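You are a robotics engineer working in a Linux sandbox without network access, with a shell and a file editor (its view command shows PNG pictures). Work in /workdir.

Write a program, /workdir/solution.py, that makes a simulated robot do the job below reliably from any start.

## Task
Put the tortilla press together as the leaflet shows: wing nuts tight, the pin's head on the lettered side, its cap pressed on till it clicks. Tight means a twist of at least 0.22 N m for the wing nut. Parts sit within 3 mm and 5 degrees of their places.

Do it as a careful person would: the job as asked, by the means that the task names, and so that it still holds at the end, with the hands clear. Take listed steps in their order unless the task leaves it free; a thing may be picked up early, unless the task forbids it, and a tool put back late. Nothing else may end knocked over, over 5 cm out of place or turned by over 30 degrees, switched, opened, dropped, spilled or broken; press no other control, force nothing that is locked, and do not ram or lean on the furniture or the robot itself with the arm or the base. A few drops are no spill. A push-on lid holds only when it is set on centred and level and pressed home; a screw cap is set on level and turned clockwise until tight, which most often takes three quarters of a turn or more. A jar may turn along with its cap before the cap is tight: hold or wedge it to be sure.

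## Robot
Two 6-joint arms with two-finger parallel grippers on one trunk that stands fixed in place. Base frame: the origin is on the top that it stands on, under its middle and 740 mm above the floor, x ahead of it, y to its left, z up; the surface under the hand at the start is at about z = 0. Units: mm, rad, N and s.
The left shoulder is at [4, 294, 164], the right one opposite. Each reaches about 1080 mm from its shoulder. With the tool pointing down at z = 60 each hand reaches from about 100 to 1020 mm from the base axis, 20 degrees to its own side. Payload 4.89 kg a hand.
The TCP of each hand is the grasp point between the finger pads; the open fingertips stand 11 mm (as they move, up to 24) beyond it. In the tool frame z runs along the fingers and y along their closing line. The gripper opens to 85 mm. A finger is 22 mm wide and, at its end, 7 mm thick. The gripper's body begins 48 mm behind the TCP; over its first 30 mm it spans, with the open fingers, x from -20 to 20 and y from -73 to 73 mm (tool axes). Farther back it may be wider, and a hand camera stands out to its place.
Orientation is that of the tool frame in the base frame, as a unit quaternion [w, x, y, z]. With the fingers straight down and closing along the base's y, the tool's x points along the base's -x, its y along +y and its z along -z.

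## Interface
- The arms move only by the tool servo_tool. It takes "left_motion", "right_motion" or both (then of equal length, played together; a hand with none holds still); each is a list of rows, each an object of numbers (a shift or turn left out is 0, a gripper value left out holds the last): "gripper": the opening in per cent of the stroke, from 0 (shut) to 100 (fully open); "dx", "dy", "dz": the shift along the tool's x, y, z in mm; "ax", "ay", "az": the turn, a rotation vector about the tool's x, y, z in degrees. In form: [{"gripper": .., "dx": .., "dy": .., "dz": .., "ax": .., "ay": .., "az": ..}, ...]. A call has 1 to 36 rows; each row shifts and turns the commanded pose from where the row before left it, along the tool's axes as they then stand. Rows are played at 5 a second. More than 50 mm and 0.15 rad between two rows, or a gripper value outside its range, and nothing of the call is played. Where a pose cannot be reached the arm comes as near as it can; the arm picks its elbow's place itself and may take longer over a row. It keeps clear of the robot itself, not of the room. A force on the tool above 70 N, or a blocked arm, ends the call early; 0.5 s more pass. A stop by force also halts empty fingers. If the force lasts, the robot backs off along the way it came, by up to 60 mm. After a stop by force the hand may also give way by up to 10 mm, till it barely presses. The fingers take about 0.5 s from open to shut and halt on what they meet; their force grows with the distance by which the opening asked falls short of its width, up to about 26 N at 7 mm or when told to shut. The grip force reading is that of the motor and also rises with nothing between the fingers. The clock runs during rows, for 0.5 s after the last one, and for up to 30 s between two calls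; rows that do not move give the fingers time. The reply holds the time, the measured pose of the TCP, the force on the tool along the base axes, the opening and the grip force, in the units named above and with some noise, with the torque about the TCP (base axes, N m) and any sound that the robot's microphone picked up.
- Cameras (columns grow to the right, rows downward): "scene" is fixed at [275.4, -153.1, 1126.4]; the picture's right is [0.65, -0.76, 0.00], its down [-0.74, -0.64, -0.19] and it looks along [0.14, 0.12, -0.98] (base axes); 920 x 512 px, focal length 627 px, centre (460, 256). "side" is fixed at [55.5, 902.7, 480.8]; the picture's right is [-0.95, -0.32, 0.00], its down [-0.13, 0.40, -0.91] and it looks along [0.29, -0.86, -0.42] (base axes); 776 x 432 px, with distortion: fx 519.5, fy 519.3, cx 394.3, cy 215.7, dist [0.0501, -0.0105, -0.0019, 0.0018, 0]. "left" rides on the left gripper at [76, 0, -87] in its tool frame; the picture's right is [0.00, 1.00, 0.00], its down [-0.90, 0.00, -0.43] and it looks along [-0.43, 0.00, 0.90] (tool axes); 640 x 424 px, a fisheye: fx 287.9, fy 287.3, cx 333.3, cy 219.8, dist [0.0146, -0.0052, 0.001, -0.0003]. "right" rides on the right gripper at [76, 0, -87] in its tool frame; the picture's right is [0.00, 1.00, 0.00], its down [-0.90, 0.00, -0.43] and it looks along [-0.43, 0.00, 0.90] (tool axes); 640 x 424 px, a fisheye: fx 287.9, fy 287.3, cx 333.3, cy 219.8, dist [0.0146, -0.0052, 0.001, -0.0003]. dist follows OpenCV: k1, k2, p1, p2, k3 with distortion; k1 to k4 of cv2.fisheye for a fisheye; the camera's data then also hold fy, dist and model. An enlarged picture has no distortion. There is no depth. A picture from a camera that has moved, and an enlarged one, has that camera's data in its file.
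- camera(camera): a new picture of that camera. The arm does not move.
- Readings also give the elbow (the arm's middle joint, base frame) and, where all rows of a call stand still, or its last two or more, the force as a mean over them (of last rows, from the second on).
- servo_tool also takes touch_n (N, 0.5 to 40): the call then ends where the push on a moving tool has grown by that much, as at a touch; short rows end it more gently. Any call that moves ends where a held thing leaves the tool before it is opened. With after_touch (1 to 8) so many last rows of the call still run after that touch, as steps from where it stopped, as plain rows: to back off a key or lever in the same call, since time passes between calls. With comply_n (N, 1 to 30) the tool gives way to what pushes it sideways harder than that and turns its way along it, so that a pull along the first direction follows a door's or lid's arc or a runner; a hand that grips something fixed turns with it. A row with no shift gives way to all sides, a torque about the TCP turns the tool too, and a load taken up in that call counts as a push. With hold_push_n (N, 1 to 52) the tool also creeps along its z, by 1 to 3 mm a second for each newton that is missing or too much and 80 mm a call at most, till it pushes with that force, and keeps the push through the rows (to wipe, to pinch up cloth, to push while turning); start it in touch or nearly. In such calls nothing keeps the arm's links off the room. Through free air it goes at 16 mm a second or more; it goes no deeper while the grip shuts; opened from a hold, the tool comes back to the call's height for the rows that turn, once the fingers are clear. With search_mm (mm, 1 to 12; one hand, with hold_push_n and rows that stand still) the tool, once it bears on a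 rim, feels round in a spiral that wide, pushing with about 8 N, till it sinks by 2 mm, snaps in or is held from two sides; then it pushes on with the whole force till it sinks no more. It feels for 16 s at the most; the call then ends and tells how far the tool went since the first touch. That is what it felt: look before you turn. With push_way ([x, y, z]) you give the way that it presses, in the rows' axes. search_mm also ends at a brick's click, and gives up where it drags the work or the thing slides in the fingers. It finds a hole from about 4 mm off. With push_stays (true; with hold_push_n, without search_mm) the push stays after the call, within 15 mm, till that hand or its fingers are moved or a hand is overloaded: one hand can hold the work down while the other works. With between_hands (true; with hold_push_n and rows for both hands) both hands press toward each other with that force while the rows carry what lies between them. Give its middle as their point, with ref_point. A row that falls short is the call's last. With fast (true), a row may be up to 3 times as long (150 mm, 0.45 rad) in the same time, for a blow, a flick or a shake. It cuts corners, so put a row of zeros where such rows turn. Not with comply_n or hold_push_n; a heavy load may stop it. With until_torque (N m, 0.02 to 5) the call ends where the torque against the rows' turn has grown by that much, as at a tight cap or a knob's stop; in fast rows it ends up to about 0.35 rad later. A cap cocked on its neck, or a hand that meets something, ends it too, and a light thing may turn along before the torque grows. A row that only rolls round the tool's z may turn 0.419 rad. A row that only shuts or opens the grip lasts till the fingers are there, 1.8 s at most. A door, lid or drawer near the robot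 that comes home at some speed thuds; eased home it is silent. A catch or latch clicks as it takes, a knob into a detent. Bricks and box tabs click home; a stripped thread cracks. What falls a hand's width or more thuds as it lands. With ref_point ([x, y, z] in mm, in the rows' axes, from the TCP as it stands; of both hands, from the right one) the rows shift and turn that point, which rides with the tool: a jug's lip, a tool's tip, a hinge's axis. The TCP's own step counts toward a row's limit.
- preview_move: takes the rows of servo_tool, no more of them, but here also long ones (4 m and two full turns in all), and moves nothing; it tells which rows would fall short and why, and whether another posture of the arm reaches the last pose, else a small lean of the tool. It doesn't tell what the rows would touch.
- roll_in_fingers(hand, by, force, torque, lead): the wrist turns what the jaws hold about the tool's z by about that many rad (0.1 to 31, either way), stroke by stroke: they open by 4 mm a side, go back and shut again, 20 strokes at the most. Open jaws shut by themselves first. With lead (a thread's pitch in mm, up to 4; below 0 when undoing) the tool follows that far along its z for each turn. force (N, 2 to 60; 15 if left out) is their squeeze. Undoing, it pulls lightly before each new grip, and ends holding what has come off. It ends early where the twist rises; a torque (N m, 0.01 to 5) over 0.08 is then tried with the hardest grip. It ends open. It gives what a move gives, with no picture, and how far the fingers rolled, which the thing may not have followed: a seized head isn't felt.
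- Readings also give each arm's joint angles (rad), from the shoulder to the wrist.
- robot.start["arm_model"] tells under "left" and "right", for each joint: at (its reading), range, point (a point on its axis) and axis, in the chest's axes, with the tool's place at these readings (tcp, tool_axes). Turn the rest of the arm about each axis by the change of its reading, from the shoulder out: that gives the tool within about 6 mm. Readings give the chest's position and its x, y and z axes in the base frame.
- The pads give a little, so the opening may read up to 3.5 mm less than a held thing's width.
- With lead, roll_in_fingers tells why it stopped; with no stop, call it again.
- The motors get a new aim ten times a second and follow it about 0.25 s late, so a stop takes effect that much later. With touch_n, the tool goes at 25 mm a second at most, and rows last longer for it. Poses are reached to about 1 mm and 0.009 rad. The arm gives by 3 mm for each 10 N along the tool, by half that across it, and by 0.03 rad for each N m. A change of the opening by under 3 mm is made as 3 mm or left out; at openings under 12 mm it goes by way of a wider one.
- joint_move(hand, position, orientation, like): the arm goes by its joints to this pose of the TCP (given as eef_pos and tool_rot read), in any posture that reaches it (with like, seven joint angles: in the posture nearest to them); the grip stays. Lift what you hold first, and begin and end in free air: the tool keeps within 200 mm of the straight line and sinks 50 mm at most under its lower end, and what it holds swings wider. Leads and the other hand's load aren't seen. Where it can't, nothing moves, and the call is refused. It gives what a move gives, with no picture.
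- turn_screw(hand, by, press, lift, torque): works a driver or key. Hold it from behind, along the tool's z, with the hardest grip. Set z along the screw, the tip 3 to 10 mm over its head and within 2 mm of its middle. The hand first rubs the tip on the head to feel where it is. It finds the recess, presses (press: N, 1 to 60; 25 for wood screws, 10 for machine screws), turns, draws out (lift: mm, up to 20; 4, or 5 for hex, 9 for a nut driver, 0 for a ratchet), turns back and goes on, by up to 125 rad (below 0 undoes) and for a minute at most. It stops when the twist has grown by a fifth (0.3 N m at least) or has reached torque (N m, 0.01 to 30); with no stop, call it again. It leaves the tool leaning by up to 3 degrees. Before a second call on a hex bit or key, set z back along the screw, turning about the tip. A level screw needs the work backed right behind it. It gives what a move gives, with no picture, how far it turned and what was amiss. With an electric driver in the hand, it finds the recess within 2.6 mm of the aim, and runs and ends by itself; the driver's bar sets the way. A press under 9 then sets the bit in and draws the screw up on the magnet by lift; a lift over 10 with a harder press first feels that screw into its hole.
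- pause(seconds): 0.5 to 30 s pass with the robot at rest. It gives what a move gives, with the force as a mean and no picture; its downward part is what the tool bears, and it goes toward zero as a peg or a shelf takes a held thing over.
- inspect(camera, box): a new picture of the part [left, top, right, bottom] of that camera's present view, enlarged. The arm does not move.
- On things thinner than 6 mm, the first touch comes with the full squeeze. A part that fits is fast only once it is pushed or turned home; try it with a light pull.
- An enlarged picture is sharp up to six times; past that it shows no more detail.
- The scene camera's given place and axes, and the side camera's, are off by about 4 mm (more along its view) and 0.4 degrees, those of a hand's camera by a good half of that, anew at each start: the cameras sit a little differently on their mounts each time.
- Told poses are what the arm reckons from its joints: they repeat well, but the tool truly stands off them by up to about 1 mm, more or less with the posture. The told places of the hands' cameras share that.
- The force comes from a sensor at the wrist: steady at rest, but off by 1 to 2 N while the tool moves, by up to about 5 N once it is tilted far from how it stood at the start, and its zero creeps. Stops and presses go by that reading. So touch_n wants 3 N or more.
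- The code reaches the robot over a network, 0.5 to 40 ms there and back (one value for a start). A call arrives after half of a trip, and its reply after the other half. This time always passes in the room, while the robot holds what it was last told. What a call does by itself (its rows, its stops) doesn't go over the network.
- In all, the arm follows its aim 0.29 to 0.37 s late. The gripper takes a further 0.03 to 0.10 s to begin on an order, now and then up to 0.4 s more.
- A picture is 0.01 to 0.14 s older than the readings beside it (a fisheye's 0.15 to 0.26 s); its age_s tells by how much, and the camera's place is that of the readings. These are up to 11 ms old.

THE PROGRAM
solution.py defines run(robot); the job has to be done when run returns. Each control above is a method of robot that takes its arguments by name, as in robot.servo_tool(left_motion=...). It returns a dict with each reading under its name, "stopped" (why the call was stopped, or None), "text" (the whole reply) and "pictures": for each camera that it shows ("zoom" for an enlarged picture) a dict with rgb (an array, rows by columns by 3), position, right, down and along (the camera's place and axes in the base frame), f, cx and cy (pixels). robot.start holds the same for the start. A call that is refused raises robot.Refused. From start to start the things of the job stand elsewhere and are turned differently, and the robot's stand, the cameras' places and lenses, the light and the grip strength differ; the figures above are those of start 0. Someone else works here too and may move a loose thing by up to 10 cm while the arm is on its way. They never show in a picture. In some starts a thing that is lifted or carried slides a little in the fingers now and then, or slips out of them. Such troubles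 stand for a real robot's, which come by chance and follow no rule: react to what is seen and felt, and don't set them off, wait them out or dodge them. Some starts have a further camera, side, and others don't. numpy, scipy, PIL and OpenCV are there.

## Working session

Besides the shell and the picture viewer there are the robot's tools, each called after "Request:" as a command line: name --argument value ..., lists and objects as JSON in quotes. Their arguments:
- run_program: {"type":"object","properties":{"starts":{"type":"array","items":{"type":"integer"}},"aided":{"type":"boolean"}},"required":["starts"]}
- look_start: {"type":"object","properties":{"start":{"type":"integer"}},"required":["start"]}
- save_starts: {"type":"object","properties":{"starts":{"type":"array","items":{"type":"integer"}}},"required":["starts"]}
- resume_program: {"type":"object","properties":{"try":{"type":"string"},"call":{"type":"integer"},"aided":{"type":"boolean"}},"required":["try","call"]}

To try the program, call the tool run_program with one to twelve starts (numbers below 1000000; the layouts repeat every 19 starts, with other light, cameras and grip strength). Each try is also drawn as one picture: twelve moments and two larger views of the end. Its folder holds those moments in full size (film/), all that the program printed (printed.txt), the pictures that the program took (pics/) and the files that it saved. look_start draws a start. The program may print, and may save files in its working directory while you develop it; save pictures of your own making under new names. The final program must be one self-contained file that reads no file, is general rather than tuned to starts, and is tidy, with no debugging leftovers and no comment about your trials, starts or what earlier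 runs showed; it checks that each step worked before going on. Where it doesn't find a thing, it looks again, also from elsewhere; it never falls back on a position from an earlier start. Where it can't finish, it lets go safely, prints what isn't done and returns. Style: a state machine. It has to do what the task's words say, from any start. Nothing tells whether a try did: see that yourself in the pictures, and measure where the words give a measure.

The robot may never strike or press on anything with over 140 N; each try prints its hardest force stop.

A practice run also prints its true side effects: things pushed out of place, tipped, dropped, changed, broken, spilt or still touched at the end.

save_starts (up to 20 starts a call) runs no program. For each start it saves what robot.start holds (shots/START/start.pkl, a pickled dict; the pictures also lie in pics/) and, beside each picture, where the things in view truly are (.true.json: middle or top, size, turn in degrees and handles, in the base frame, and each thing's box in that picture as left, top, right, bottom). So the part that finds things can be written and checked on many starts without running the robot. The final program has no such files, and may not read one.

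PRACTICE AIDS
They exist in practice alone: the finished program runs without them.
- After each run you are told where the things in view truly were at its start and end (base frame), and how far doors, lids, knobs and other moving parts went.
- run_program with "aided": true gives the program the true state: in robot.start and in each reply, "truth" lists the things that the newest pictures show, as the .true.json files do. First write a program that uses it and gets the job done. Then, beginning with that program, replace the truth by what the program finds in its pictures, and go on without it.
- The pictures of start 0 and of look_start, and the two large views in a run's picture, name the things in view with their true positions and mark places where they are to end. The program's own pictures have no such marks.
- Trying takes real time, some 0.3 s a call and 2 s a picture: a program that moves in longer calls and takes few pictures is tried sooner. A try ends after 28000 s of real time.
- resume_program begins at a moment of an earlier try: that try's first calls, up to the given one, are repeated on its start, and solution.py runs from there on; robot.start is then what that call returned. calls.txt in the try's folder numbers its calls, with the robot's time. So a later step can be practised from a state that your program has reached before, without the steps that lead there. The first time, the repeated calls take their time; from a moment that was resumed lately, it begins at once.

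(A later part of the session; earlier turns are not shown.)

```bash
cd /workdir && wc -l src/*.py dev/*.py && ls runs | tail -20
```

```text
   217 src/a_geom.py
   151 src/b_shapes.py
   223 src/c_vision.py
    87 src/d_kin.py
    76 src/e_room.py
   244 src/f_arm.py
    61 src/g_eyes.py
   274 src/h_find.py
   200 src/i_grip.py
    80 src/j_places.py
   171 src/k_skills.py
   230 src/l_job.py
    26 dev/ex1.py
    44 dev/ex2.py
    64 dev/ex_base.py
    38 dev/fake.py
   117 dev/harness.py
    58 dev/lib.py
    17 dev/m1.py
    46 dev/m2.py
    10 dev/m3.py
    35 dev/m4.py
    22 dev/m5.py
    20 dev/m6.py
     9 dev/m7.py
   104 dev/meas.py
     8 dev/mk.py
    17 dev/mont.py
     9 dev/show.py
    15 dev/t1.py
    28 dev/t10.py
    17 dev/t11.py
    12 dev/t12.py
    12 dev/t13.py
    17 dev/t14.py
    11 dev/t15.py
    11 dev/t16.py
    16 dev/t2.py
    12 dev/t3.py
    14 dev/t4.py
    15 dev/t5.py
    16 dev/t6.py
     9 dev/t7.py
    24 dev/t8.py
    20 dev/t9.py
     9 dev/truth.py
    36 dev/x1.py
    40 dev/x2.py
    35 dev/x3.py
  3027 total
007_start16
007_start3
007_start4
007_start7
007_start9
008_start9
009_start0
009_start10
009_start11
009_start12
009_start13
009_start14
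009_start15
009_start18
009_start2
009_start5
009_start6
009_start8
010_start0
011_start0
```

View /workdir/my/a.png

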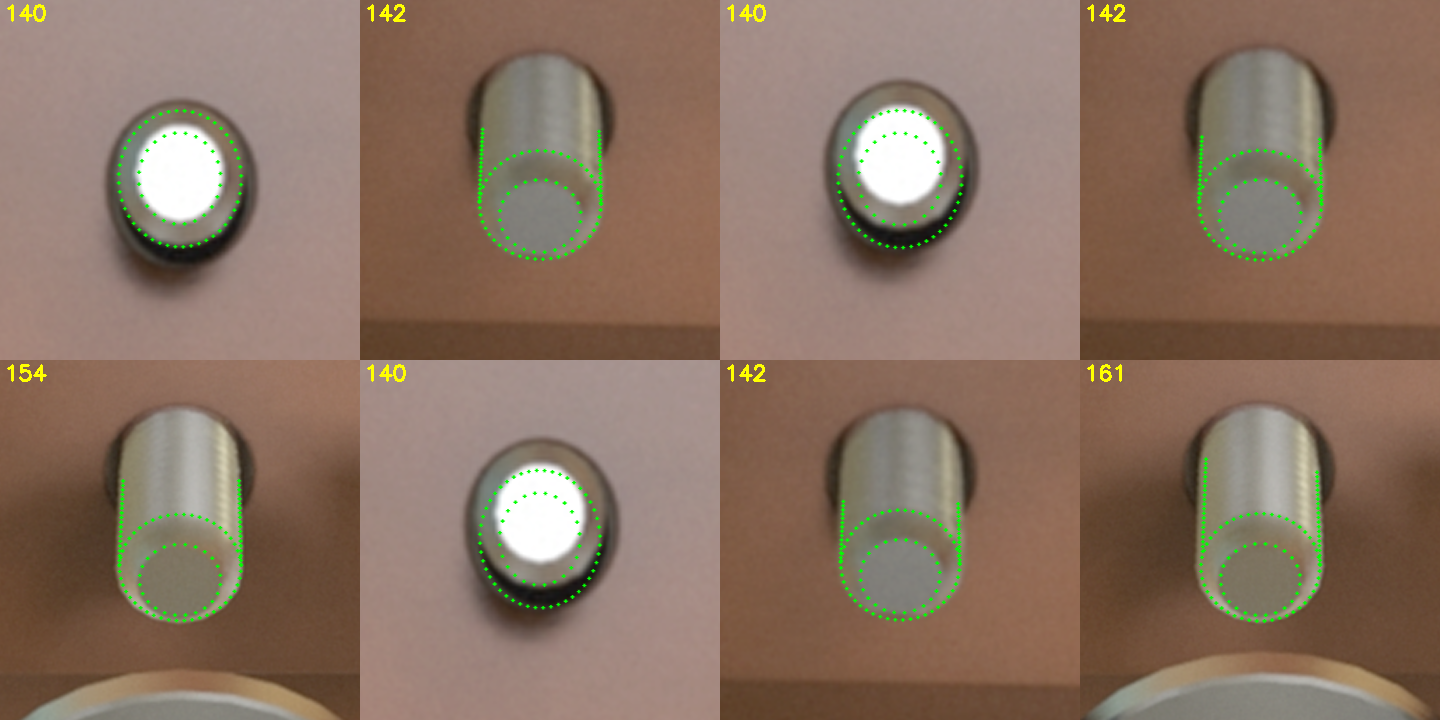

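```bash
cd /workdir && cat src/a_geom.py src/b_shapes.py
```

```text
from functools import cached_property, lru_cache
from itertools import islice, product

import cv2
import numpy as np
from scipy.sparse.csgraph import dijkstra
from scipy.spatial.transform import Rotation

# ---------------------------------------------------------------- geometry

X, Y, Z = np.eye(3)


def unit(v):
    v = np.asarray(v, float)
    return v / np.maximum(np.linalg.norm(v, axis=-1, keepdims=True), 1e-12)


def frame(position=(0, 0, 0), rotation=np.eye(3)):
    pose = np.eye(4)
    pose[:3, :3], pose[:3, 3] = rotation, position
    return pose


def shift(x=0.0, y=0.0, z=0.0):
    return frame((x, y, z))


def turn(axis, degrees):
    return frame(rotation=Rotation.from_rotvec(unit(axis) * np.radians(degrees)).as_matrix())


def twist(step):
    """The pose of a shift (mm) and a rotation vector (rad)."""
    return frame(step[:3], Rotation.from_rotvec(step[3:]).as_matrix())


def untwist(pose):
    return np.r_[pose[:3, 3], Rotation.from_matrix(pose[:3, :3]).as_rotvec()]


def inverse(pose):
    return frame(-pose[:3, :3].T @ pose[:3, 3], pose[:3, :3].T)


def carry(pose, points):
    return np.asarray(points, float) @ pose[:3, :3].T + pose[:3, 3]


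def moved(pose, offset):
    return frame(pose[:3, 3] + offset, pose[:3, :3])


def angle(a, b):
    return float(np.degrees(np.arccos(np.clip(unit(a) @ unit(b), -1, 1))))


def gap(a, b):
    """Distance (mm) and angle (degrees) between two poses."""
    step = untwist(inverse(a) @ b)
    return float(np.linalg.norm(step[:3])), float(np.degrees(np.linalg.norm(step[3:])))


def heading(direction):
    return float(np.degrees(np.arctan2(direction[1], direction[0])))


def spins(axis, step):
    return [turn(axis, degrees) for degrees in range(0, 360, step)]


class Solid:
    """A convex body skinned over a stack of polygons."""

    def __init__(self, rings):
        rings = np.asarray(rings, float)
        self.corners = rings.reshape(-1, 3)
        self.centre = self.corners.mean(0)
        self.radius = np.linalg.norm(self.corners - self.centre, axis=1).max()
        after = np.roll(rings, -1, 1)
        side = unit(np.cross(after[1:] - rings[:-1], rings[1:] - after[:-1]))
        side *= np.sign(np.sum(side * (rings[1:] - self.centre), -1, keepdims=True))
        lid = unit(np.cross(rings[0] - rings[0].mean(0), after[0] - rings[0].mean(0)).sum(0))
        lid *= np.sign(lid @ (rings[-1].mean(0) - rings[0].mean(0)))
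        lids = np.broadcast_to(lid, side[:1].shape)
        faces = np.concatenate([-lids, side, lids])
        parts = zip((rings, after, faces[:-1], faces[1:]),
                    (rings[:-1], rings[1:], np.roll(side, 1, 1), side))
        self.edges = np.stack([np.concatenate(pair).reshape(-1, 3) for pair in parts], 1)
        self.normals = np.vstack([side.reshape(-1, 3), -lid, lid])
        self.levels = (self.corners @ self.normals.T).max(0)

    def depth(self, points):
        """Roughly how far the points lie outside of the body; below zero inside."""
        return (points @ self.normals.T - self.levels).max(-1)

    def hides(self, points, eye, margin):
        """Which points the body, grown by the margin, hides from the eye."""
        hidden = np.zeros(len(points), bool)
        rays = points - eye
        near = np.linalg.norm(np.cross(self.centre - eye, unit(rays)), axis=1) < self.radius + margin + 1
        speed = rays[near] @ self.normals.T
        reach = (self.levels + margin - self.normals @ eye) / np.where(np.abs(speed) < 1e-9, 1e-9, speed)
        enter = np.where(speed <= -1e-9, reach, 0).max(1)
        leave = np.where(speed > -1e-9, reach, 1).min(1)
        hidden[near] = enter < np.minimum(leave, 1)
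        return hidden


def lift_outline(outline, axis, level):
    return np.insert(np.asarray(outline, float), axis, level, axis=1)


def prism(outline, axis, low, high):
    return Solid([lift_outline(outline, axis, level) for level in (low, high)])


def box(x, y, z):
    return prism([(x[0], y[0]), (x[1], y[0]), (x[1], y[1]), (x[0], y[1])], 2, *z)


def circle(radius, centre=(0, 0), sides=24):
    turns = np.arange(sides) * 2 * np.pi / sides
    return np.column_stack([np.cos(turns), np.sin(turns)]) * radius + centre


def lathe(profile, axis=2, centre=(0, 0)):
    return Solid([lift_outline(circle(radius, centre), axis, level) for radius, level in profile])


def rim(radius, axis, level, facing, centre=(0, 0)):
    """The edges of a round hole in a face."""
    ring = lift_outline(circle(radius, centre), axis, level)
    normal = np.tile(np.eye(3)[axis] * facing, (len(ring), 1))
    return np.stack([ring, np.roll(ring, -1, 0), normal, normal], 1)


def slab(x, y, z, radius):
    """A box with rounded edges."""
    quarter = np.radians([0, 22.5, 45, 67.5, 90])
    hubs = [(x[1] - radius, y[1] - radius), (x[0] + radius, y[1] - radius),
            (x[0] + radius, y[0] + radius), (x[1] - radius, y[0] + radius)]

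    def ring(bulge, level):
        return [(a + bulge * np.cos(t + k * np.pi / 2), b + bulge * np.sin(t + k * np.pi / 2), level)
                for k, (a, b) in enumerate(hubs) for t in quarter]

    profile = [(radius * np.sin(t), radius * (1 - np.cos(t))) for t in np.radians([11, 34, 56, 79])]
    return Solid([ring(bulge, z[0] + rise) for bulge, rise in profile]
                 + [ring(bulge, z[1] - rise) for bulge, rise in profile[::-1]])


def arc(centre, radius, first, last, count):
    turns = np.radians(np.linspace(first, last, count))
    return list(np.column_stack([np.cos(turns), np.sin(turns)]) * radius + centre)


class Shape:
    """A rigid thing made of convex solids, with points spread along its edges."""

    def __init__(self, solids, holes=(), spacing=1.0):
        self.solids = solids
        edges = np.concatenate([solid.edges for solid in solids] + list(holes))
        spans = edges[:, 1] - edges[:, 0]
        lengths = np.linalg.norm(spans, axis=1)
        counts = np.maximum(1, np.round(lengths / spacing)).astype(int)
        index = np.repeat(np.arange(len(edges)), counts)
        share = np.concatenate([(np.arange(count) + 0.5) / count for count in counts])
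        points = edges[index, 0] + spans[index] * share[:, None]
        one, two = edges[index, 2], edges[index, 3]
        bend = np.sum(one * two, 1)
        crease = bend < np.cos(np.radians(28))
        seam = np.zeros(len(points), bool)
        for a, b in ((one, two), (two, one)):
            seam |= (self.depth(points + 0.3 * a - 0.1 * b) < 0) & (self.depth(points + 0.3 * a + 0.1 * b) >= 0)
        keep = ~(crease & seam) & (self.depth(points) > -0.2)
        self.points, self.one, self.two = points[keep], one[keep], two[keep]
        self.tangents = unit(spans)[index][keep]
        self.weights = (lengths / counts)[index][keep]
        self.crease = (crease | (bend > 1 - 1e-9))[keep]
        self.corners = np.vstack([solid.corners for solid in solids])
        self.centre = (self.corners.min(0) + self.corners.max(0)) / 2
        self.half = np.ptp(self.corners, axis=0) / 2
        self.radius = np.linalg.norm(self.corners - self.centre, axis=1).max()
        _, first = np.unique(np.round(self.points / (3 * spacing)), axis=0, return_index=True)
        self.skin = self.points[first]

    def depth(self, points):
        return np.min([solid.depth(points) for solid in self.solids], 0)

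    def distance(self, points, radii=0.0):
        """The least gap to balls round these points; exact only where it is small."""
        gaps = (np.abs(points - self.centre) - self.half).max(1) - radii
        near = gaps < 16
        if near.any():
            gaps[near] = np.maximum(gaps[near], self.depth(points[near]) - np.broadcast_to(radii, gaps.shape)[near])
        return float(gaps.min())

    @cached_property
    def balls(self):
        """A few balls that cover the edges: rows of a middle and a radius."""
        cells = np.unique(np.round((self.skin - self.centre) / 28), axis=0, return_inverse=True)[1].ravel()
        groups = [self.skin[cells == cell] for cell in range(cells.max() + 1)]
        return np.array([np.append(group.mean(0), np.linalg.norm(group - group.mean(0), axis=1).max())
                         for group in groups])

    def outline(self, eye):
        """Indices of the edge points that can be seen from the eye."""
        rays = eye - self.points
        one, two = np.sum(rays * self.one, 1) > 0, np.sum(rays * self.two, 1) > 0
        index = np.flatnonzero((one != two) | (self.crease & one))
        return index[~self.hides(self.points[index], eye, -0.15)]

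    def hides(self, points, eye, margin):
        if not (np.linalg.norm(np.cross(self.centre - eye, unit(points - eye)), axis=1) < self.radius + 2).any():
            return np.zeros(len(points), bool)
        return np.any([solid.hides(points, eye, margin) for solid in self.solids], 0)


# ---------------------------------------------------------------- the parts (mm)

SIDES = (1, -1)
BASE_TOP = 24.0
STUD_X, STUD_Y, STUD_TOP = 134.0, 56.0, 60.0
AXLE_X = 110.0
PIVOT_X, PIVOT_Z = -128.0, 92.0
POST_HALF = 31.0
BAR_X = -104.5
BLOCK_HOLE = 13.0
BLOCK_TOP = BASE_TOP + 24.0
PIN_HEAD, PIN_LENGTH = 16.0, 91.0
CAP_HEIGHT = 16.5
BOARD_TOP = 10.0


def span(side, near, far):
    return sorted((side * near, side * far))


def stud_solid(side):
    return lathe([(3, BASE_TOP), (3, STUD_TOP - 1.2), (2, STUD_TOP)], 2, (STUD_X, side * STUD_Y))


def base_shape(whole=True):
    """Origin under the middle, x toward the studs, the lettering on the -y side; or its forked post alone."""
    cheek = [(-148, BASE_TOP), (-110, BASE_TOP), (-110, 104), (-118, 112), (-140, 112), (-148, 104)]
    post = [box((-148, -110), (-13, 13), (BASE_TOP, 80)), box((-148, -140.5), (-13, 13), (80, 92))]
    post += [prism(cheek, 1, *span(side, 13, POST_HALF)) for side in SIDES]
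    holes = [rim(4.7, 1, side * level, side * facing, (PIVOT_X, PIVOT_Z))
             for side in SIDES for level, facing in ((POST_HALF, 1), (13, -1))]
    if not whole:
        return Shape(post, holes)
    return Shape([slab((-150, 150), (-95, 95), (0, BASE_TOP), 2.7), *post, *map(stud_solid, SIDES)], holes, 2.0)


def plate_shape():
    """Origin under the middle of the axle, x from the bar toward the axle."""
    return Shape([slab((-210, -25), (-90, 90), (0, 18), 2.0),
                  box((BAR_X - 12, BAR_X + 12), (-70, 70), (18, 56)),
                  prism([(-28, 0)] + arc((0, 9), 9, -90, 90, 11) + [(-28, 18)], 1, -40, 40),
                  lathe([(4, -66), (4, 66)], 1, (0, 9))], spacing=2.0)


def block_shape():
    """Origin in the middle, x toward the hole, the notch below."""
    return Shape([box((-26, 26), (-12, 12), (1.5, 11.8)), box((-26, -15.75), (-12, 12), (-11.8, 1.5)),
                  box((-6.25, 26), (-12, 12), (-11.8, 1.5))],
                 [rim(3.7, 2, side * 11.8, side, (BLOCK_HOLE, 0)) for side in SIDES])


def washer_shape():
    return Shape([lathe([(10, -1), (10, 1)])], [rim(3.5, 2, side, side) for side in SIDES], 0.7)


def nut_shape():
    """Origin under the hub, the wings along x."""
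    wing = np.array([(5.6, 1.2), (12, 3.1), (18, 11.3), (18, 17.3), (15.1, 20), (10.4, 19.3), (5.5, 8.8)])
    return Shape([lathe([(7, 0), (7, 8.4), (6.45, 9)])] + [prism(wing * (side, 1), 1, -1.8, 1.8) for side in SIDES],
                 [rim(3.8, 2, 9, 1), rim(3.8, 2, 0, -1)], 0.7)


def lever_shape():
    """Origin in the hole, x toward the handle."""
    return Shape([prism([(250, -12), (250, 12)] + arc((0, 0), 12, 90, 270, 13), 1, -11, 11)],
                 [rim(4.6, 1, side * 11, side) for side in SIDES], 1.5)


def pin_shape():
    """Origin on the head's outer face, z toward the tip."""
    return Shape([lathe([(8, 0), (11, 3), (11, PIN_HEAD - 2), (9.2, PIN_HEAD)]),
                  lathe([(4, PIN_HEAD), (4, PIN_LENGTH - 2.8), (2.2, PIN_LENGTH)])], spacing=0.8)


def cap_shape():
    """Origin in the mouth, z toward the closed end."""
    return Shape([lathe([(10, 0), (10, CAP_HEIGHT - 3), (7, CAP_HEIGHT)])], [rim(5.5, 2, 0, -1)], 0.7)


def fittings_board_shape():
    """The board with two ridges for the washers and two cradles for the pin."""
    solids = [slab((-110, 110), (-120, 120), (0, BOARD_TOP), 1.5)]
    solids += [box((x - 4, x + 4), (0, 40), (BOARD_TOP, 18)) for x in (-60, 0)]
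    for y in (-6, 29):
        solids += [box((50, 80), (y - 4, y + 4), (BOARD_TOP, 17))]
        solids += [box(np.add(65, span(side, 4.6, 9.8)), (y - 4, y + 4), (17, 22)) for side in SIDES]
    return Shape(solids, spacing=2.0)


SHAPES = {
    "base": base_shape(), "plate": plate_shape(), "block": block_shape(), "washer": washer_shape(),
    "nut": nut_shape(), "lever": lever_shape(), "pin": pin_shape(), "cap": cap_shape(),
    "fittings board": fittings_board_shape(),
    "plate board": Shape([slab((-145, 145), (-140, 140), (0, BOARD_TOP), 1.5)], spacing=3.0),
    "leaflet": Shape([prism([(0, 0), (193, 0), (193, 265)], 1, -210, 210)], spacing=4.0),
    "unseen": Shape([box((300, 900), (-800, 800), (0, 220))], spacing=50.0),
}
POST = base_shape(whole=False)
STUDS = {side: Shape([stud_solid(side)], spacing=0.5) for side in SIDES}
FLATS = {"base": BASE_TOP, "plate": 18.0, "fittings board": BOARD_TOP, "plate board": BOARD_TOP}


# ---------------------------------------------------------------- the gripper, in the tool frame

STROKE = 85.0
CAMERA_MOUNT = frame((76, 0, -87), np.array([[0, 1, 0], [-0.9025, 0, -0.4307], [-0.4307, 0, 0.9025]]).T)


def fingertip(width):
    """How far the fingertips stand beyond the TCP at this opening."""
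    return float(np.sqrt(57.15 ** 2 - (width / 2 - 5.6) ** 2)) - 32.7


def finger_pads(width):
    half, tip = width / 2, fingertip(width)
    pad = [(-11, tip - 37.4), (11, tip - 37.4)] + arc((6, tip - 5), 5, 0, 90, 5) + arc((-6, tip - 5), 5, 90, 180, 5)
    return [prism(pad, 1, *span(side, half + 0.15, half + 6.8)) for side in SIDES]


def finger_links(width):
    half, tip = width / 2, fingertip(width)
    wide = 65 + 0.2 * half
    link = np.array([(half, tip - 38), (half + 26, tip - 40), (half + 33, tip - 46), (wide, -60 - 0.6 * half),
                     (wide, -75 - 0.5 * half), (38, -100), (0, -100), (0, -48)])
    return ([box((-7.5, 7.5), span(side, half + 6.8, half + 14), (tip - 40, tip - 6.5)) for side in SIDES]
            + [prism(link * (side, 1), 0, -18, 18) for side in SIDES])


HOUSING = Shape([lathe([(38, -142), (38, -100)]), box((36, 101), (-20, 20), (-120, -83)),
                 box((-56, -30), (-18, 18), (-122, -84))], spacing=3.0)


@lru_cache(maxsize=None)
def jaws(width):
    """The fingers at a whole number of mm, and points all over the hand."""
    fingers = Shape(finger_pads(width) + finger_links(width), spacing=3.0)
    tips = Shape(finger_pads(width), spacing=0.7).skin
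    return fingers, np.vstack([tips[tips[:, 2] > fingertip(width) - 16], fingers.points, HOUSING.skin])


@lru_cache(maxsize=None)
def hand_balls(width):
    """Balls that cover the hand: rows of a middle and a radius."""
    half, tip = width / 2, fingertip(width)
    balls = [(0, 0, -121, 44), (0, 0, -72, 30), (54, 0, -101, 31), (84, 0, -101, 32), (-43, 0, -103, 29)]
    for side in SIDES:
        balls += [(0, side * (half + 5), tip - 8, 13.5), (0, side * (half + 6), tip - 27, 16),
                  (0, side * (half + 17), tip - 52, 26), (0, side * (40 + 0.3 * half), -66 - 0.55 * half, 32)]
    return np.array(balls, float)
```

```bash
cd /workdir && cat src/c_vision.py src/d_kin.py src/e_room.py
```

```text
# ---------------------------------------------------------------- fitting shapes to pictures

DIRECTIONS = 8


def tones(rgb, blur):
    """Logarithmic brightness, redness and yellowness."""
    level = np.log(cv2.GaussianBlur(rgb.astype(np.float32), (0, 0), blur) + 12)
    return np.dstack([level.mean(2), 1.5 * (level[..., 0] - level[..., 1]), level[..., 1] - level[..., 2]])


def edge_maps(image, window=11):
    """Contrast of the crisp edges across each direction, and the level of the grain."""
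    gx, gy = cv2.Sobel(image, -1, 1, 0, scale=1 / 8), cv2.Sobel(image, -1, 0, 1, scale=1 / 8)
    xx, xy, yy = (gx * gx).sum(2), (gx * gy).sum(2), (gy * gy).sum(2)
    maps = []
    for t in np.arange(DIRECTIONS) * np.pi / DIRECTIONS:
        across = float(np.cos(t) ** 2) * xx + float(np.sin(2 * t)) * xy + float(np.sin(t) ** 2) * yy
        sharp = np.sqrt(np.maximum(0, across - 1.5 * (xx + yy - across)))
        maps.append(cv2.morphologyEx(sharp, cv2.MORPH_TOPHAT, np.ones((window, window), np.uint8)))
    return np.array(maps), float(np.sqrt(np.median(xx + yy)))


def direction_bins(normals):
    return np.round(np.arctan2(normals[:, 1], normals[:, 0]) * DIRECTIONS / np.pi).astype(int) % DIRECTIONS


def fisheye_pixels(lens, points):
    """Where points, given in the camera's frame, lie in its wide picture."""
    slant = np.arctan2(np.linalg.norm(points[..., :2], axis=-1, keepdims=True), points[..., 2:])
    bent = slant * (1 + sum(k * slant ** (2 * n + 2) for n, k in enumerate(lens["dist"])))
    return unit(points[..., :2]) * bent * (lens["f"], lens["fy"]) + (lens["cx"], lens["cy"])


class View:
    """An enlarged picture with its camera's pose and what may stand in the way.

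    The blockers are (thing or None, shape, pose) as they stood then, the fingers first.
    """

    def __init__(self, picture, pose, blockers, capsules):
        self.rgb, self.pose, self.blockers, self.capsules = picture["rgb"], pose, blockers, capsules
        self.focal = picture["f"]
        self.centre = np.array([picture["cx"], picture["cy"]]) - 0.5
        self.size = np.array(self.rgb.shape[1::-1])

    @cached_property
    def tones(self):
        return tones(self.rgb, 1.2)

    @cached_property
    def edges(self):
        return edge_maps(self.tones)

    @cached_property
    def robot_mask(self):
        """Where the robot's own links and fingers stand in the picture."""
        _, fingers, tool = self.blockers[0]
        mask = self.silhouette(fingers.solids, tool, 2)
        for *middle, radius in beads(self.capsules):
            depth = carry(inverse(self.pose), middle)[2]
            if depth > 2 * radius:
                slant = np.linalg.norm(middle - self.pose[:3, 3]) / depth
                cv2.circle(mask, self.project(middle).astype(int), int((radius + 22) * slant * self.scale(middle)), 1, -1)
        return mask

    def silhouette(self, solids, pose, grow=0.0):
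        """Where the solids, grown by so many mm, stand in the picture."""
        mask = np.zeros(self.size[::-1], np.uint8)
        for solid in solids:
            corners = carry(pose, solid.corners)
            if carry(inverse(self.pose), corners)[:, 2].min() > 15:
                hull = cv2.convexHull(np.round(self.project(corners)).astype(np.int32))
                cv2.fillConvexPoly(mask, hull, 1)
                cv2.polylines(mask, [hull], True, 1, 1 + round(2 * grow * self.scale(corners.mean(0))))
        return mask

    def contains(self, pixels):
        return ((pixels > 3) & (pixels < self.size - 4)).all(-1)

    def colours(self, points, thing=None):
        """The tones at those of the points that are in sight."""
        pixels = np.round(self.project(points)).astype(int)
        seen = self.contains(pixels) & ~self.covered(points, thing)
        return self.tones[pixels[seen, 1], pixels[seen, 0]]

    def strength(self, contrast):
        grain = self.edges[1]
        return np.clip((contrast - 0.8 * grain) / (0.004 + 1.5 * grain), 0, 1)

    def project(self, points):
        local = carry(inverse(self.pose), points)
        return local[..., :2] / np.maximum(local[..., 2:], 1e-3) * self.focal + self.centre

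    def scale(self, point):
        """Pixels to a mm at this point."""
        return self.focal / max(carry(inverse(self.pose), point)[2], 20.0)

    def mind(self, things):
        self.blockers[1:] = [(thing, thing.shape, thing.pose) for thing in things]

    def covered(self, points, thing):
        """Which of the points are hidden by anything but this thing."""
        hidden = np.zeros(len(points), bool)
        for owner, shape, pose in self.blockers:
            if owner is None or owner is not thing:
                back = inverse(pose)
                hidden |= shape.hides(carry(back, points), carry(back, self.pose[:3, 3]), 0.5)
        return hidden

    def outline(self, shape, pose, thing=None, blocked=True):
        """The shape's edge points in sight: index, pixel and direction across the edge."""
        index = shape.outline(carry(inverse(pose), self.pose[:3, 3]))
        points = carry(pose, shape.points[index])
        pixels = self.project(points)
        along = self.project(points + 0.1 * shape.tangents[index] @ pose[:3, :3].T) - pixels
        keep = self.contains(pixels) & (np.linalg.norm(along, axis=1) > 0.03 * self.scale(carry(pose, shape.centre)))
        if blocked:
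            keep[keep] = ~self.covered(points[keep], thing)
        return index[keep], pixels[keep], unit(along[keep])[:, ::-1] * (1, -1)

    def nearest_edges(self, pixels, normals, reach):
        """Offset (px) to the likeliest edge across each point, and its strength."""
        steps = np.arange(-reach - 1, reach + 2)
        stack = self.edges[0].reshape(-1, self.size[0])
        rows = direction_bins(normals)[:, None] * self.size[1]
        profile = 0
        for aside in (-2, 0, 2):
            spots = (pixels + aside * normals[:, ::-1] * (1, -1))[:, None] + steps[:, None] * normals[:, None]
            spots = np.clip(spots, 0, self.size - 1.01)
            profile = profile + cv2.remap(stack, spots[..., 0].astype(np.float32),
                                          (spots[..., 1] + rows).astype(np.float32), cv2.INTER_LINEAR) / 3
        before, middle, after = profile[:, :-2], profile[:, 1:-1], profile[:, 2:]
        peaks = np.where((middle >= after) & (middle > before), middle, 0)
        merit = (self.strength(peaks) + 0.3 * peaks / (peaks + 0.03)) * np.exp(-(steps[1:-1] / reach) ** 2)
        pick = np.arange(len(pixels)), merit.argmax(1)
        curve = np.minimum(before[pick] - 2 * middle[pick] + after[pick], -1e-9)
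        offset = steps[1:-1][pick[1]] + np.clip(0.5 * (before[pick] - after[pick]) / curve, -0.5, 0.5)
        return offset, self.strength(peaks[pick])


def refine(sights, pose, pivot, spread, reaches=(2.5, 1.5, 1.0, 0.6), thing=None, prior=None):
    """Move the pose till the edges of each (shape, view) lie on those of the picture.

    The spread says how far, in mm and degrees about the pivot's axes, it may stray from the prior.
    """
    prior = pose if prior is None else prior
    stiffness = 1 / np.r_[spread[:3], np.radians(spread[3:])] ** 2
    back = inverse(pivot)
    for reach in reaches:
        slopes, misses, trust = [], [], []
        for shape, view in sights:
            index, pixels, normals = view.outline(shape, pose, thing)
            if len(index) < 4:
                continue
            points = carry(back @ pose, shape.points[index])
            scale = view.scale(carry(pivot, points.mean(0)))
            offset, strength = view.nearest_edges(pixels, normals, max(3, round(reach * scale)))
            moves = [np.tile(axis, (len(points), 1)) for axis in (X, Y, Z)]
            moves += [np.cross(axis, points) for axis in (X, Y, Z)]
            slopes.append(np.column_stack(
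                [np.sum((view.project(carry(pivot, points + 1e-3 * move)) - pixels) * normals, 1) for move in moves])
                / (1e-3 * scale))
            misses.append(offset / scale)
            weights = shape.weights[index]
            trust.append(strength * weights * 1500 / max(weights.sum(), 60))
        if not slopes:
            break
        slopes, misses, trust = np.vstack(slopes), np.concatenate(misses), np.concatenate(trust)
        strayed = untwist(back @ pose @ inverse(prior) @ pivot)
        step = np.zeros(6)
        for width in reach * np.array([1, 0.7, 0.5, 0.4, 0.35, 0.35]):
            weighted = slopes.T * trust / (1 + ((slopes @ step - misses) / width) ** 2) ** 2
            step = np.linalg.solve(weighted @ slopes + np.diag(stiffness), weighted @ misses - stiffness * strayed)
        pose = pivot @ twist(step) @ back @ pose
    return pose


def support(shape, pose, views, thing=None, slack=0.35):
    """The share of the shape's edges in sight that the pictures bear out."""
    found, total = 0.0, 5.0
    for view in views:
        index, pixels, normals = view.outline(shape, pose, thing)
        if len(index):
            width = max(1.3, slack * view.scale(carry(pose, shape.points[index].mean(0))))
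            offset, strength = view.nearest_edges(pixels, normals, int(1.5 * width + 2))
            found += shape.weights[index] @ (strength * np.exp(-(offset / width) ** 4))
            total += shape.weights[index].sum()
    return found / total


def slide(shape, poses, views, reach, thing=None, grid=0.8):
    """Shift each pose, all about the same middle, to where it matches best; best ones first."""
    middle = carry(poses[0], shape.centre)
    offsets = np.stack(np.meshgrid(*[np.arange(-round(r / grid / k), round(r / grid / k) + 1) * grid * k
                                     for r, k in zip(reach, (1, 1, 2))]), -1).reshape(-1, 3)
    tables = []
    for view in views:
        zoom = min(1.0, 1 / (grid * view.scale(middle)))
        cells = np.round((view.project(middle + offsets) - view.project(middle)) * zoom).astype(int)
        border = int(np.abs(cells).max()) + 1
        kernel = np.ones((2 * round(0.7 / zoom) + 1,) * 2, np.uint8)
        maps = [cv2.resize(cv2.dilate(view.strength(cv2.blur(m, (3, 3))), kernel), None, fx=zoom, fy=zoom,
                           interpolation=cv2.INTER_AREA) for m in view.edges[0]]
        maps = np.pad([cv2.GaussianBlur(m, (0, 0), 0.7) for m in maps], ((0, 0), (border,) * 2, (border,) * 2))
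        windows = np.lib.stride_tricks.sliding_window_view(maps, (2 * border + 1,) * 2, (1, 2))
        tables.append((view, zoom, cells + border, windows))
    ranked = []
    for pose in poses:
        found, total = np.zeros(len(offsets)), 5.0
        for view, zoom, cells, windows in tables:
            index, pixels, normals = view.outline(shape, pose, thing, blocked=len(poses) == 1)
            some = slice(None, None, len(index) // 150 + 1)
            x, y = np.minimum((pixels[some] + 0.5) * zoom, np.array(windows.shape[2:0:-1]) - 1).astype(int).T
            weights = shape.weights[index[some]].astype(np.float32) * some.step
            table = np.tensordot(weights, windows[direction_bins(normals[some]), y, x], 1)
            found += table[cells[:, 1], cells[:, 0]]
            total += weights.sum()
        best = found.argmax()
        ranked.append((found[best] / total, moved(pose, offsets[best])))
    return [pose for _, pose in sorted(ranked, key=lambda entry: -entry[0])]


# ---------------------------------------------------------------- arm model

class Linkage:
    """Joint angles and tool poses of one arm, in the elbow-up posture that it starts in."""

    def __init__(self, model, chest):
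        points = np.array(model["point"]) + chest
        axes = np.array(model["axis"])
        self.foot = points[0]
        self.sense = np.sign(axes[0, 2])
        self.limits = np.delete(model["range"], 2, 0)
        self.shoulder_offset = (points[1] - self.foot) @ axes[1]
        self.wrist_offset = (points[6] - self.foot) @ axes[1]
        self.upper, self.fore = (np.linalg.norm(np.cross(points[b] - points[a], axes[1]))
                                 for a, b in ((1, 3), (3, 4)))
        self.wrist = (points[6] - points[5]) @ axes[5] * -self.sense
        self.tool = (points[5] - chest - model["tcp"]) @ -np.array(model["tool_axes"][2])

    def chain(self, joints):
        """Sideways axis, elbow, end of the forearm, wrist and tool pose."""
        swing, lift, bend, pitch, lean, roll = joints
        ahead = np.array([np.cos(swing), self.sense * np.sin(swing), 0])
        side = np.cross(Z, ahead)
        elbow = self.foot + self.upper * (np.sin(lift) * ahead + np.cos(lift) * Z)
        end = elbow + self.fore * (np.sin(lift + bend) * ahead + np.cos(lift + bend) * Z)
        slope = lift + bend - pitch
        link = np.cos(slope) * ahead - np.sin(slope) * Z
        across = np.cross(link, side)
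        tool_z = self.sense * np.cos(lean) * side - np.sin(lean) * across
        spin = self.sense * roll
        tool_x = -np.cos(spin) * link + np.sin(spin) * np.cross(link, tool_z)
        wrist = end + self.wrist_offset * side + self.wrist * link
        axes = np.column_stack([tool_x, np.cross(tool_z, tool_x), tool_z])
        return side, elbow, end, wrist, frame(wrist + self.tool * tool_z, axes)

    def solve(self, pose):
        """Joint angles for a tool pose, or None where it is out of reach."""
        tool_x, tool_z = pose[:3, 0], pose[:3, 2]
        wrist = pose[:3, 3] - self.tool * tool_z - self.foot
        radius = np.hypot(*wrist[:2])
        if radius < abs(self.wrist_offset) + 25:
            return None
        swing = np.arctan2(wrist[1], wrist[0]) - np.arcsin(self.wrist_offset / radius)
        ahead = np.array([np.cos(swing), np.sin(swing), 0])
        side = np.array([-ahead[1], ahead[0], 0])
        link = unit(np.cross(tool_z, side))
        end = wrist - self.wrist * link
        out, up = end @ ahead, end[2]
        cosine = (out ** 2 + up ** 2 - self.upper ** 2 - self.fore ** 2) / (2 * self.upper * self.fore)
        if not -0.915 < cosine < 0.97 or abs(tool_z @ side) > 0.94:
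            return None
        bend = np.arccos(cosine)
        lift = np.arctan2(out, up) - np.arctan2(self.fore * np.sin(bend), self.upper + self.fore * cosine)
        pitch = lift + bend - np.arctan2(-link[2], link @ ahead)
        spin = np.arctan2(tool_x @ np.cross(link, tool_z), -tool_x @ link)
        joints = np.array([self.sense * swing, lift, bend, pitch,
                           np.arccos(self.sense * tool_z @ side), self.sense * spin])
        inside = (joints > self.limits[:, 0] + 0.04) & (joints < self.limits[:, 1] - 0.04)
        return joints if inside.all() else None

    def capsules(self, joints):
        """The links from the foot to the flange, as rows of two end points and a radius."""
        side, elbow, end, wrist, tool = self.chain(joints)
        inward = side * np.sign(self.shoulder_offset)
        knee = end + self.wrist_offset * side
        links = [(self.foot * (1, 1, 0), self.foot, 68), (self.foot, self.foot + 150 * inward, 64),
                 (self.foot + 138 * inward, elbow + 138 * inward, 52), (elbow + 150 * inward, elbow + 12 * inward, 62),
                 (elbow + 7 * inward, end + 7 * inward, 46), (end, knee, 46),
                 (knee + 0.15 * (knee - wrist), wrist, 44), (wrist - 15 * tool[:3, 2], wrist + 110 * tool[:3, 2], 42)]
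        return np.array([np.r_[a, b, radius] for a, b, radius in links]), tool


def beads(capsules):
    """Balls that fill the capsules: rows of a middle and a radius."""
    share = np.linspace(0, 1, 8)[:, None, None]
    middles = capsules[:, :3] + share * (capsules[:, 3:6] - capsules[:, :3])
    return np.column_stack([middles.reshape(-1, 3), np.tile(capsules[:, 6], len(share))])


def separation(balls, capsules):
    """The least distance between any ball and any capsule."""
    start, line = capsules[:, :3], capsules[:, 3:6] - capsules[:, :3]
    offsets = balls[:, None, :3] - start
    share = np.clip(np.sum(offsets * line, 2) / np.sum(line * line, 1), 0, 1)
    return float((np.linalg.norm(offsets - share[..., None] * line, axis=2) - balls[:, 3:] - capsules[:, 6]).min())


# ---------------------------------------------------------------- the room

TABLE_WIDTH = 1200.0
MAST = np.array([[0, 0, 20, 0, 0, 60, 75], [0, 0, 60, -20, 0, 1000, 20]], float)


class Trouble(Exception):
    """A step did not go as it should."""


class Thing:
    """Something on the table, with its pose as last seen or carried."""

    def __init__(self, kind, pose):
        self.kind, self.shape, self.pose, self.examined = kind, SHAPES[kind], pose, False

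    @property
    def middle(self):
        return carry(self.pose, self.shape.centre)

    def distance(self, balls):
        return self.shape.distance(carry(inverse(self.pose), balls[:, :3]), balls[:, 3])


class Room:
    """The table with its things, and the walls ahead and to the right with their shelf and sill."""

    def __init__(self):
        self.things = []
        self.front, self.right = np.inf, -np.inf

    def all(self, kind):
        return [thing for thing in self.things if thing.kind == kind]

    def first(self, kind):
        return next(iter(self.all(kind)), None)

    def wall_distance(self, balls):
        x, y, z, radius = balls.T
        shelf = np.maximum(self.front - 235 - x, 770 - z)
        sill = np.max([y - self.right - 60, x - self.front + 600, 320 - z], 0)
        return float((np.min([self.front - x, y - self.right, shelf, sill], 0) - radius).min())

    def thing_distance(self, balls, ignore=()):
        return min([float((balls[:, 2] - balls[:, 3]).min())]
                   + [thing.distance(balls) for thing in self.things if thing not in ignore])

    def hand_distance(self, tool, width, ignore=()):
        """The least gap between the hand, finely modelled, and the table or a thing on it."""
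        fingers, points = jaws(round(width))
        world = carry(tool, points)
        least = float(world[:, 2].min())
        for thing in self.things:
            if thing not in ignore and np.linalg.norm(thing.middle - tool[:3, 3]) < thing.shape.radius + 170:
                near = thing.shape.distance(carry(inverse(thing.pose), world))
                if near < 12:
                    near = min(near, fingers.distance(carry(inverse(tool) @ thing.pose, thing.shape.skin)))
                least = min(least, near)
        return least

    def hides(self, points, eye, skip=None):
        """Whether a large thing stands between the eye and any of the points."""
        return any(thing.shape.hides(carry(inverse(thing.pose), points), carry(inverse(thing.pose), eye), 0).any()
                   for thing in self.things if thing is not skip and thing.shape.radius > 100)

    def height(self, point, ignore=()):
        """The top of whatever flat thing lies under the point."""
        tops = [0.0]
        for thing in self.things:
            if thing.kind in FLATS and thing not in ignore:
                top = thing.pose[2, 3] + FLATS[thing.kind]
                if thing.shape.solids[0].depth(carry(inverse(thing.pose), [point[0], point[1], top - 4])) < 0:
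                    tops.append(top)
        return max(tops)
```

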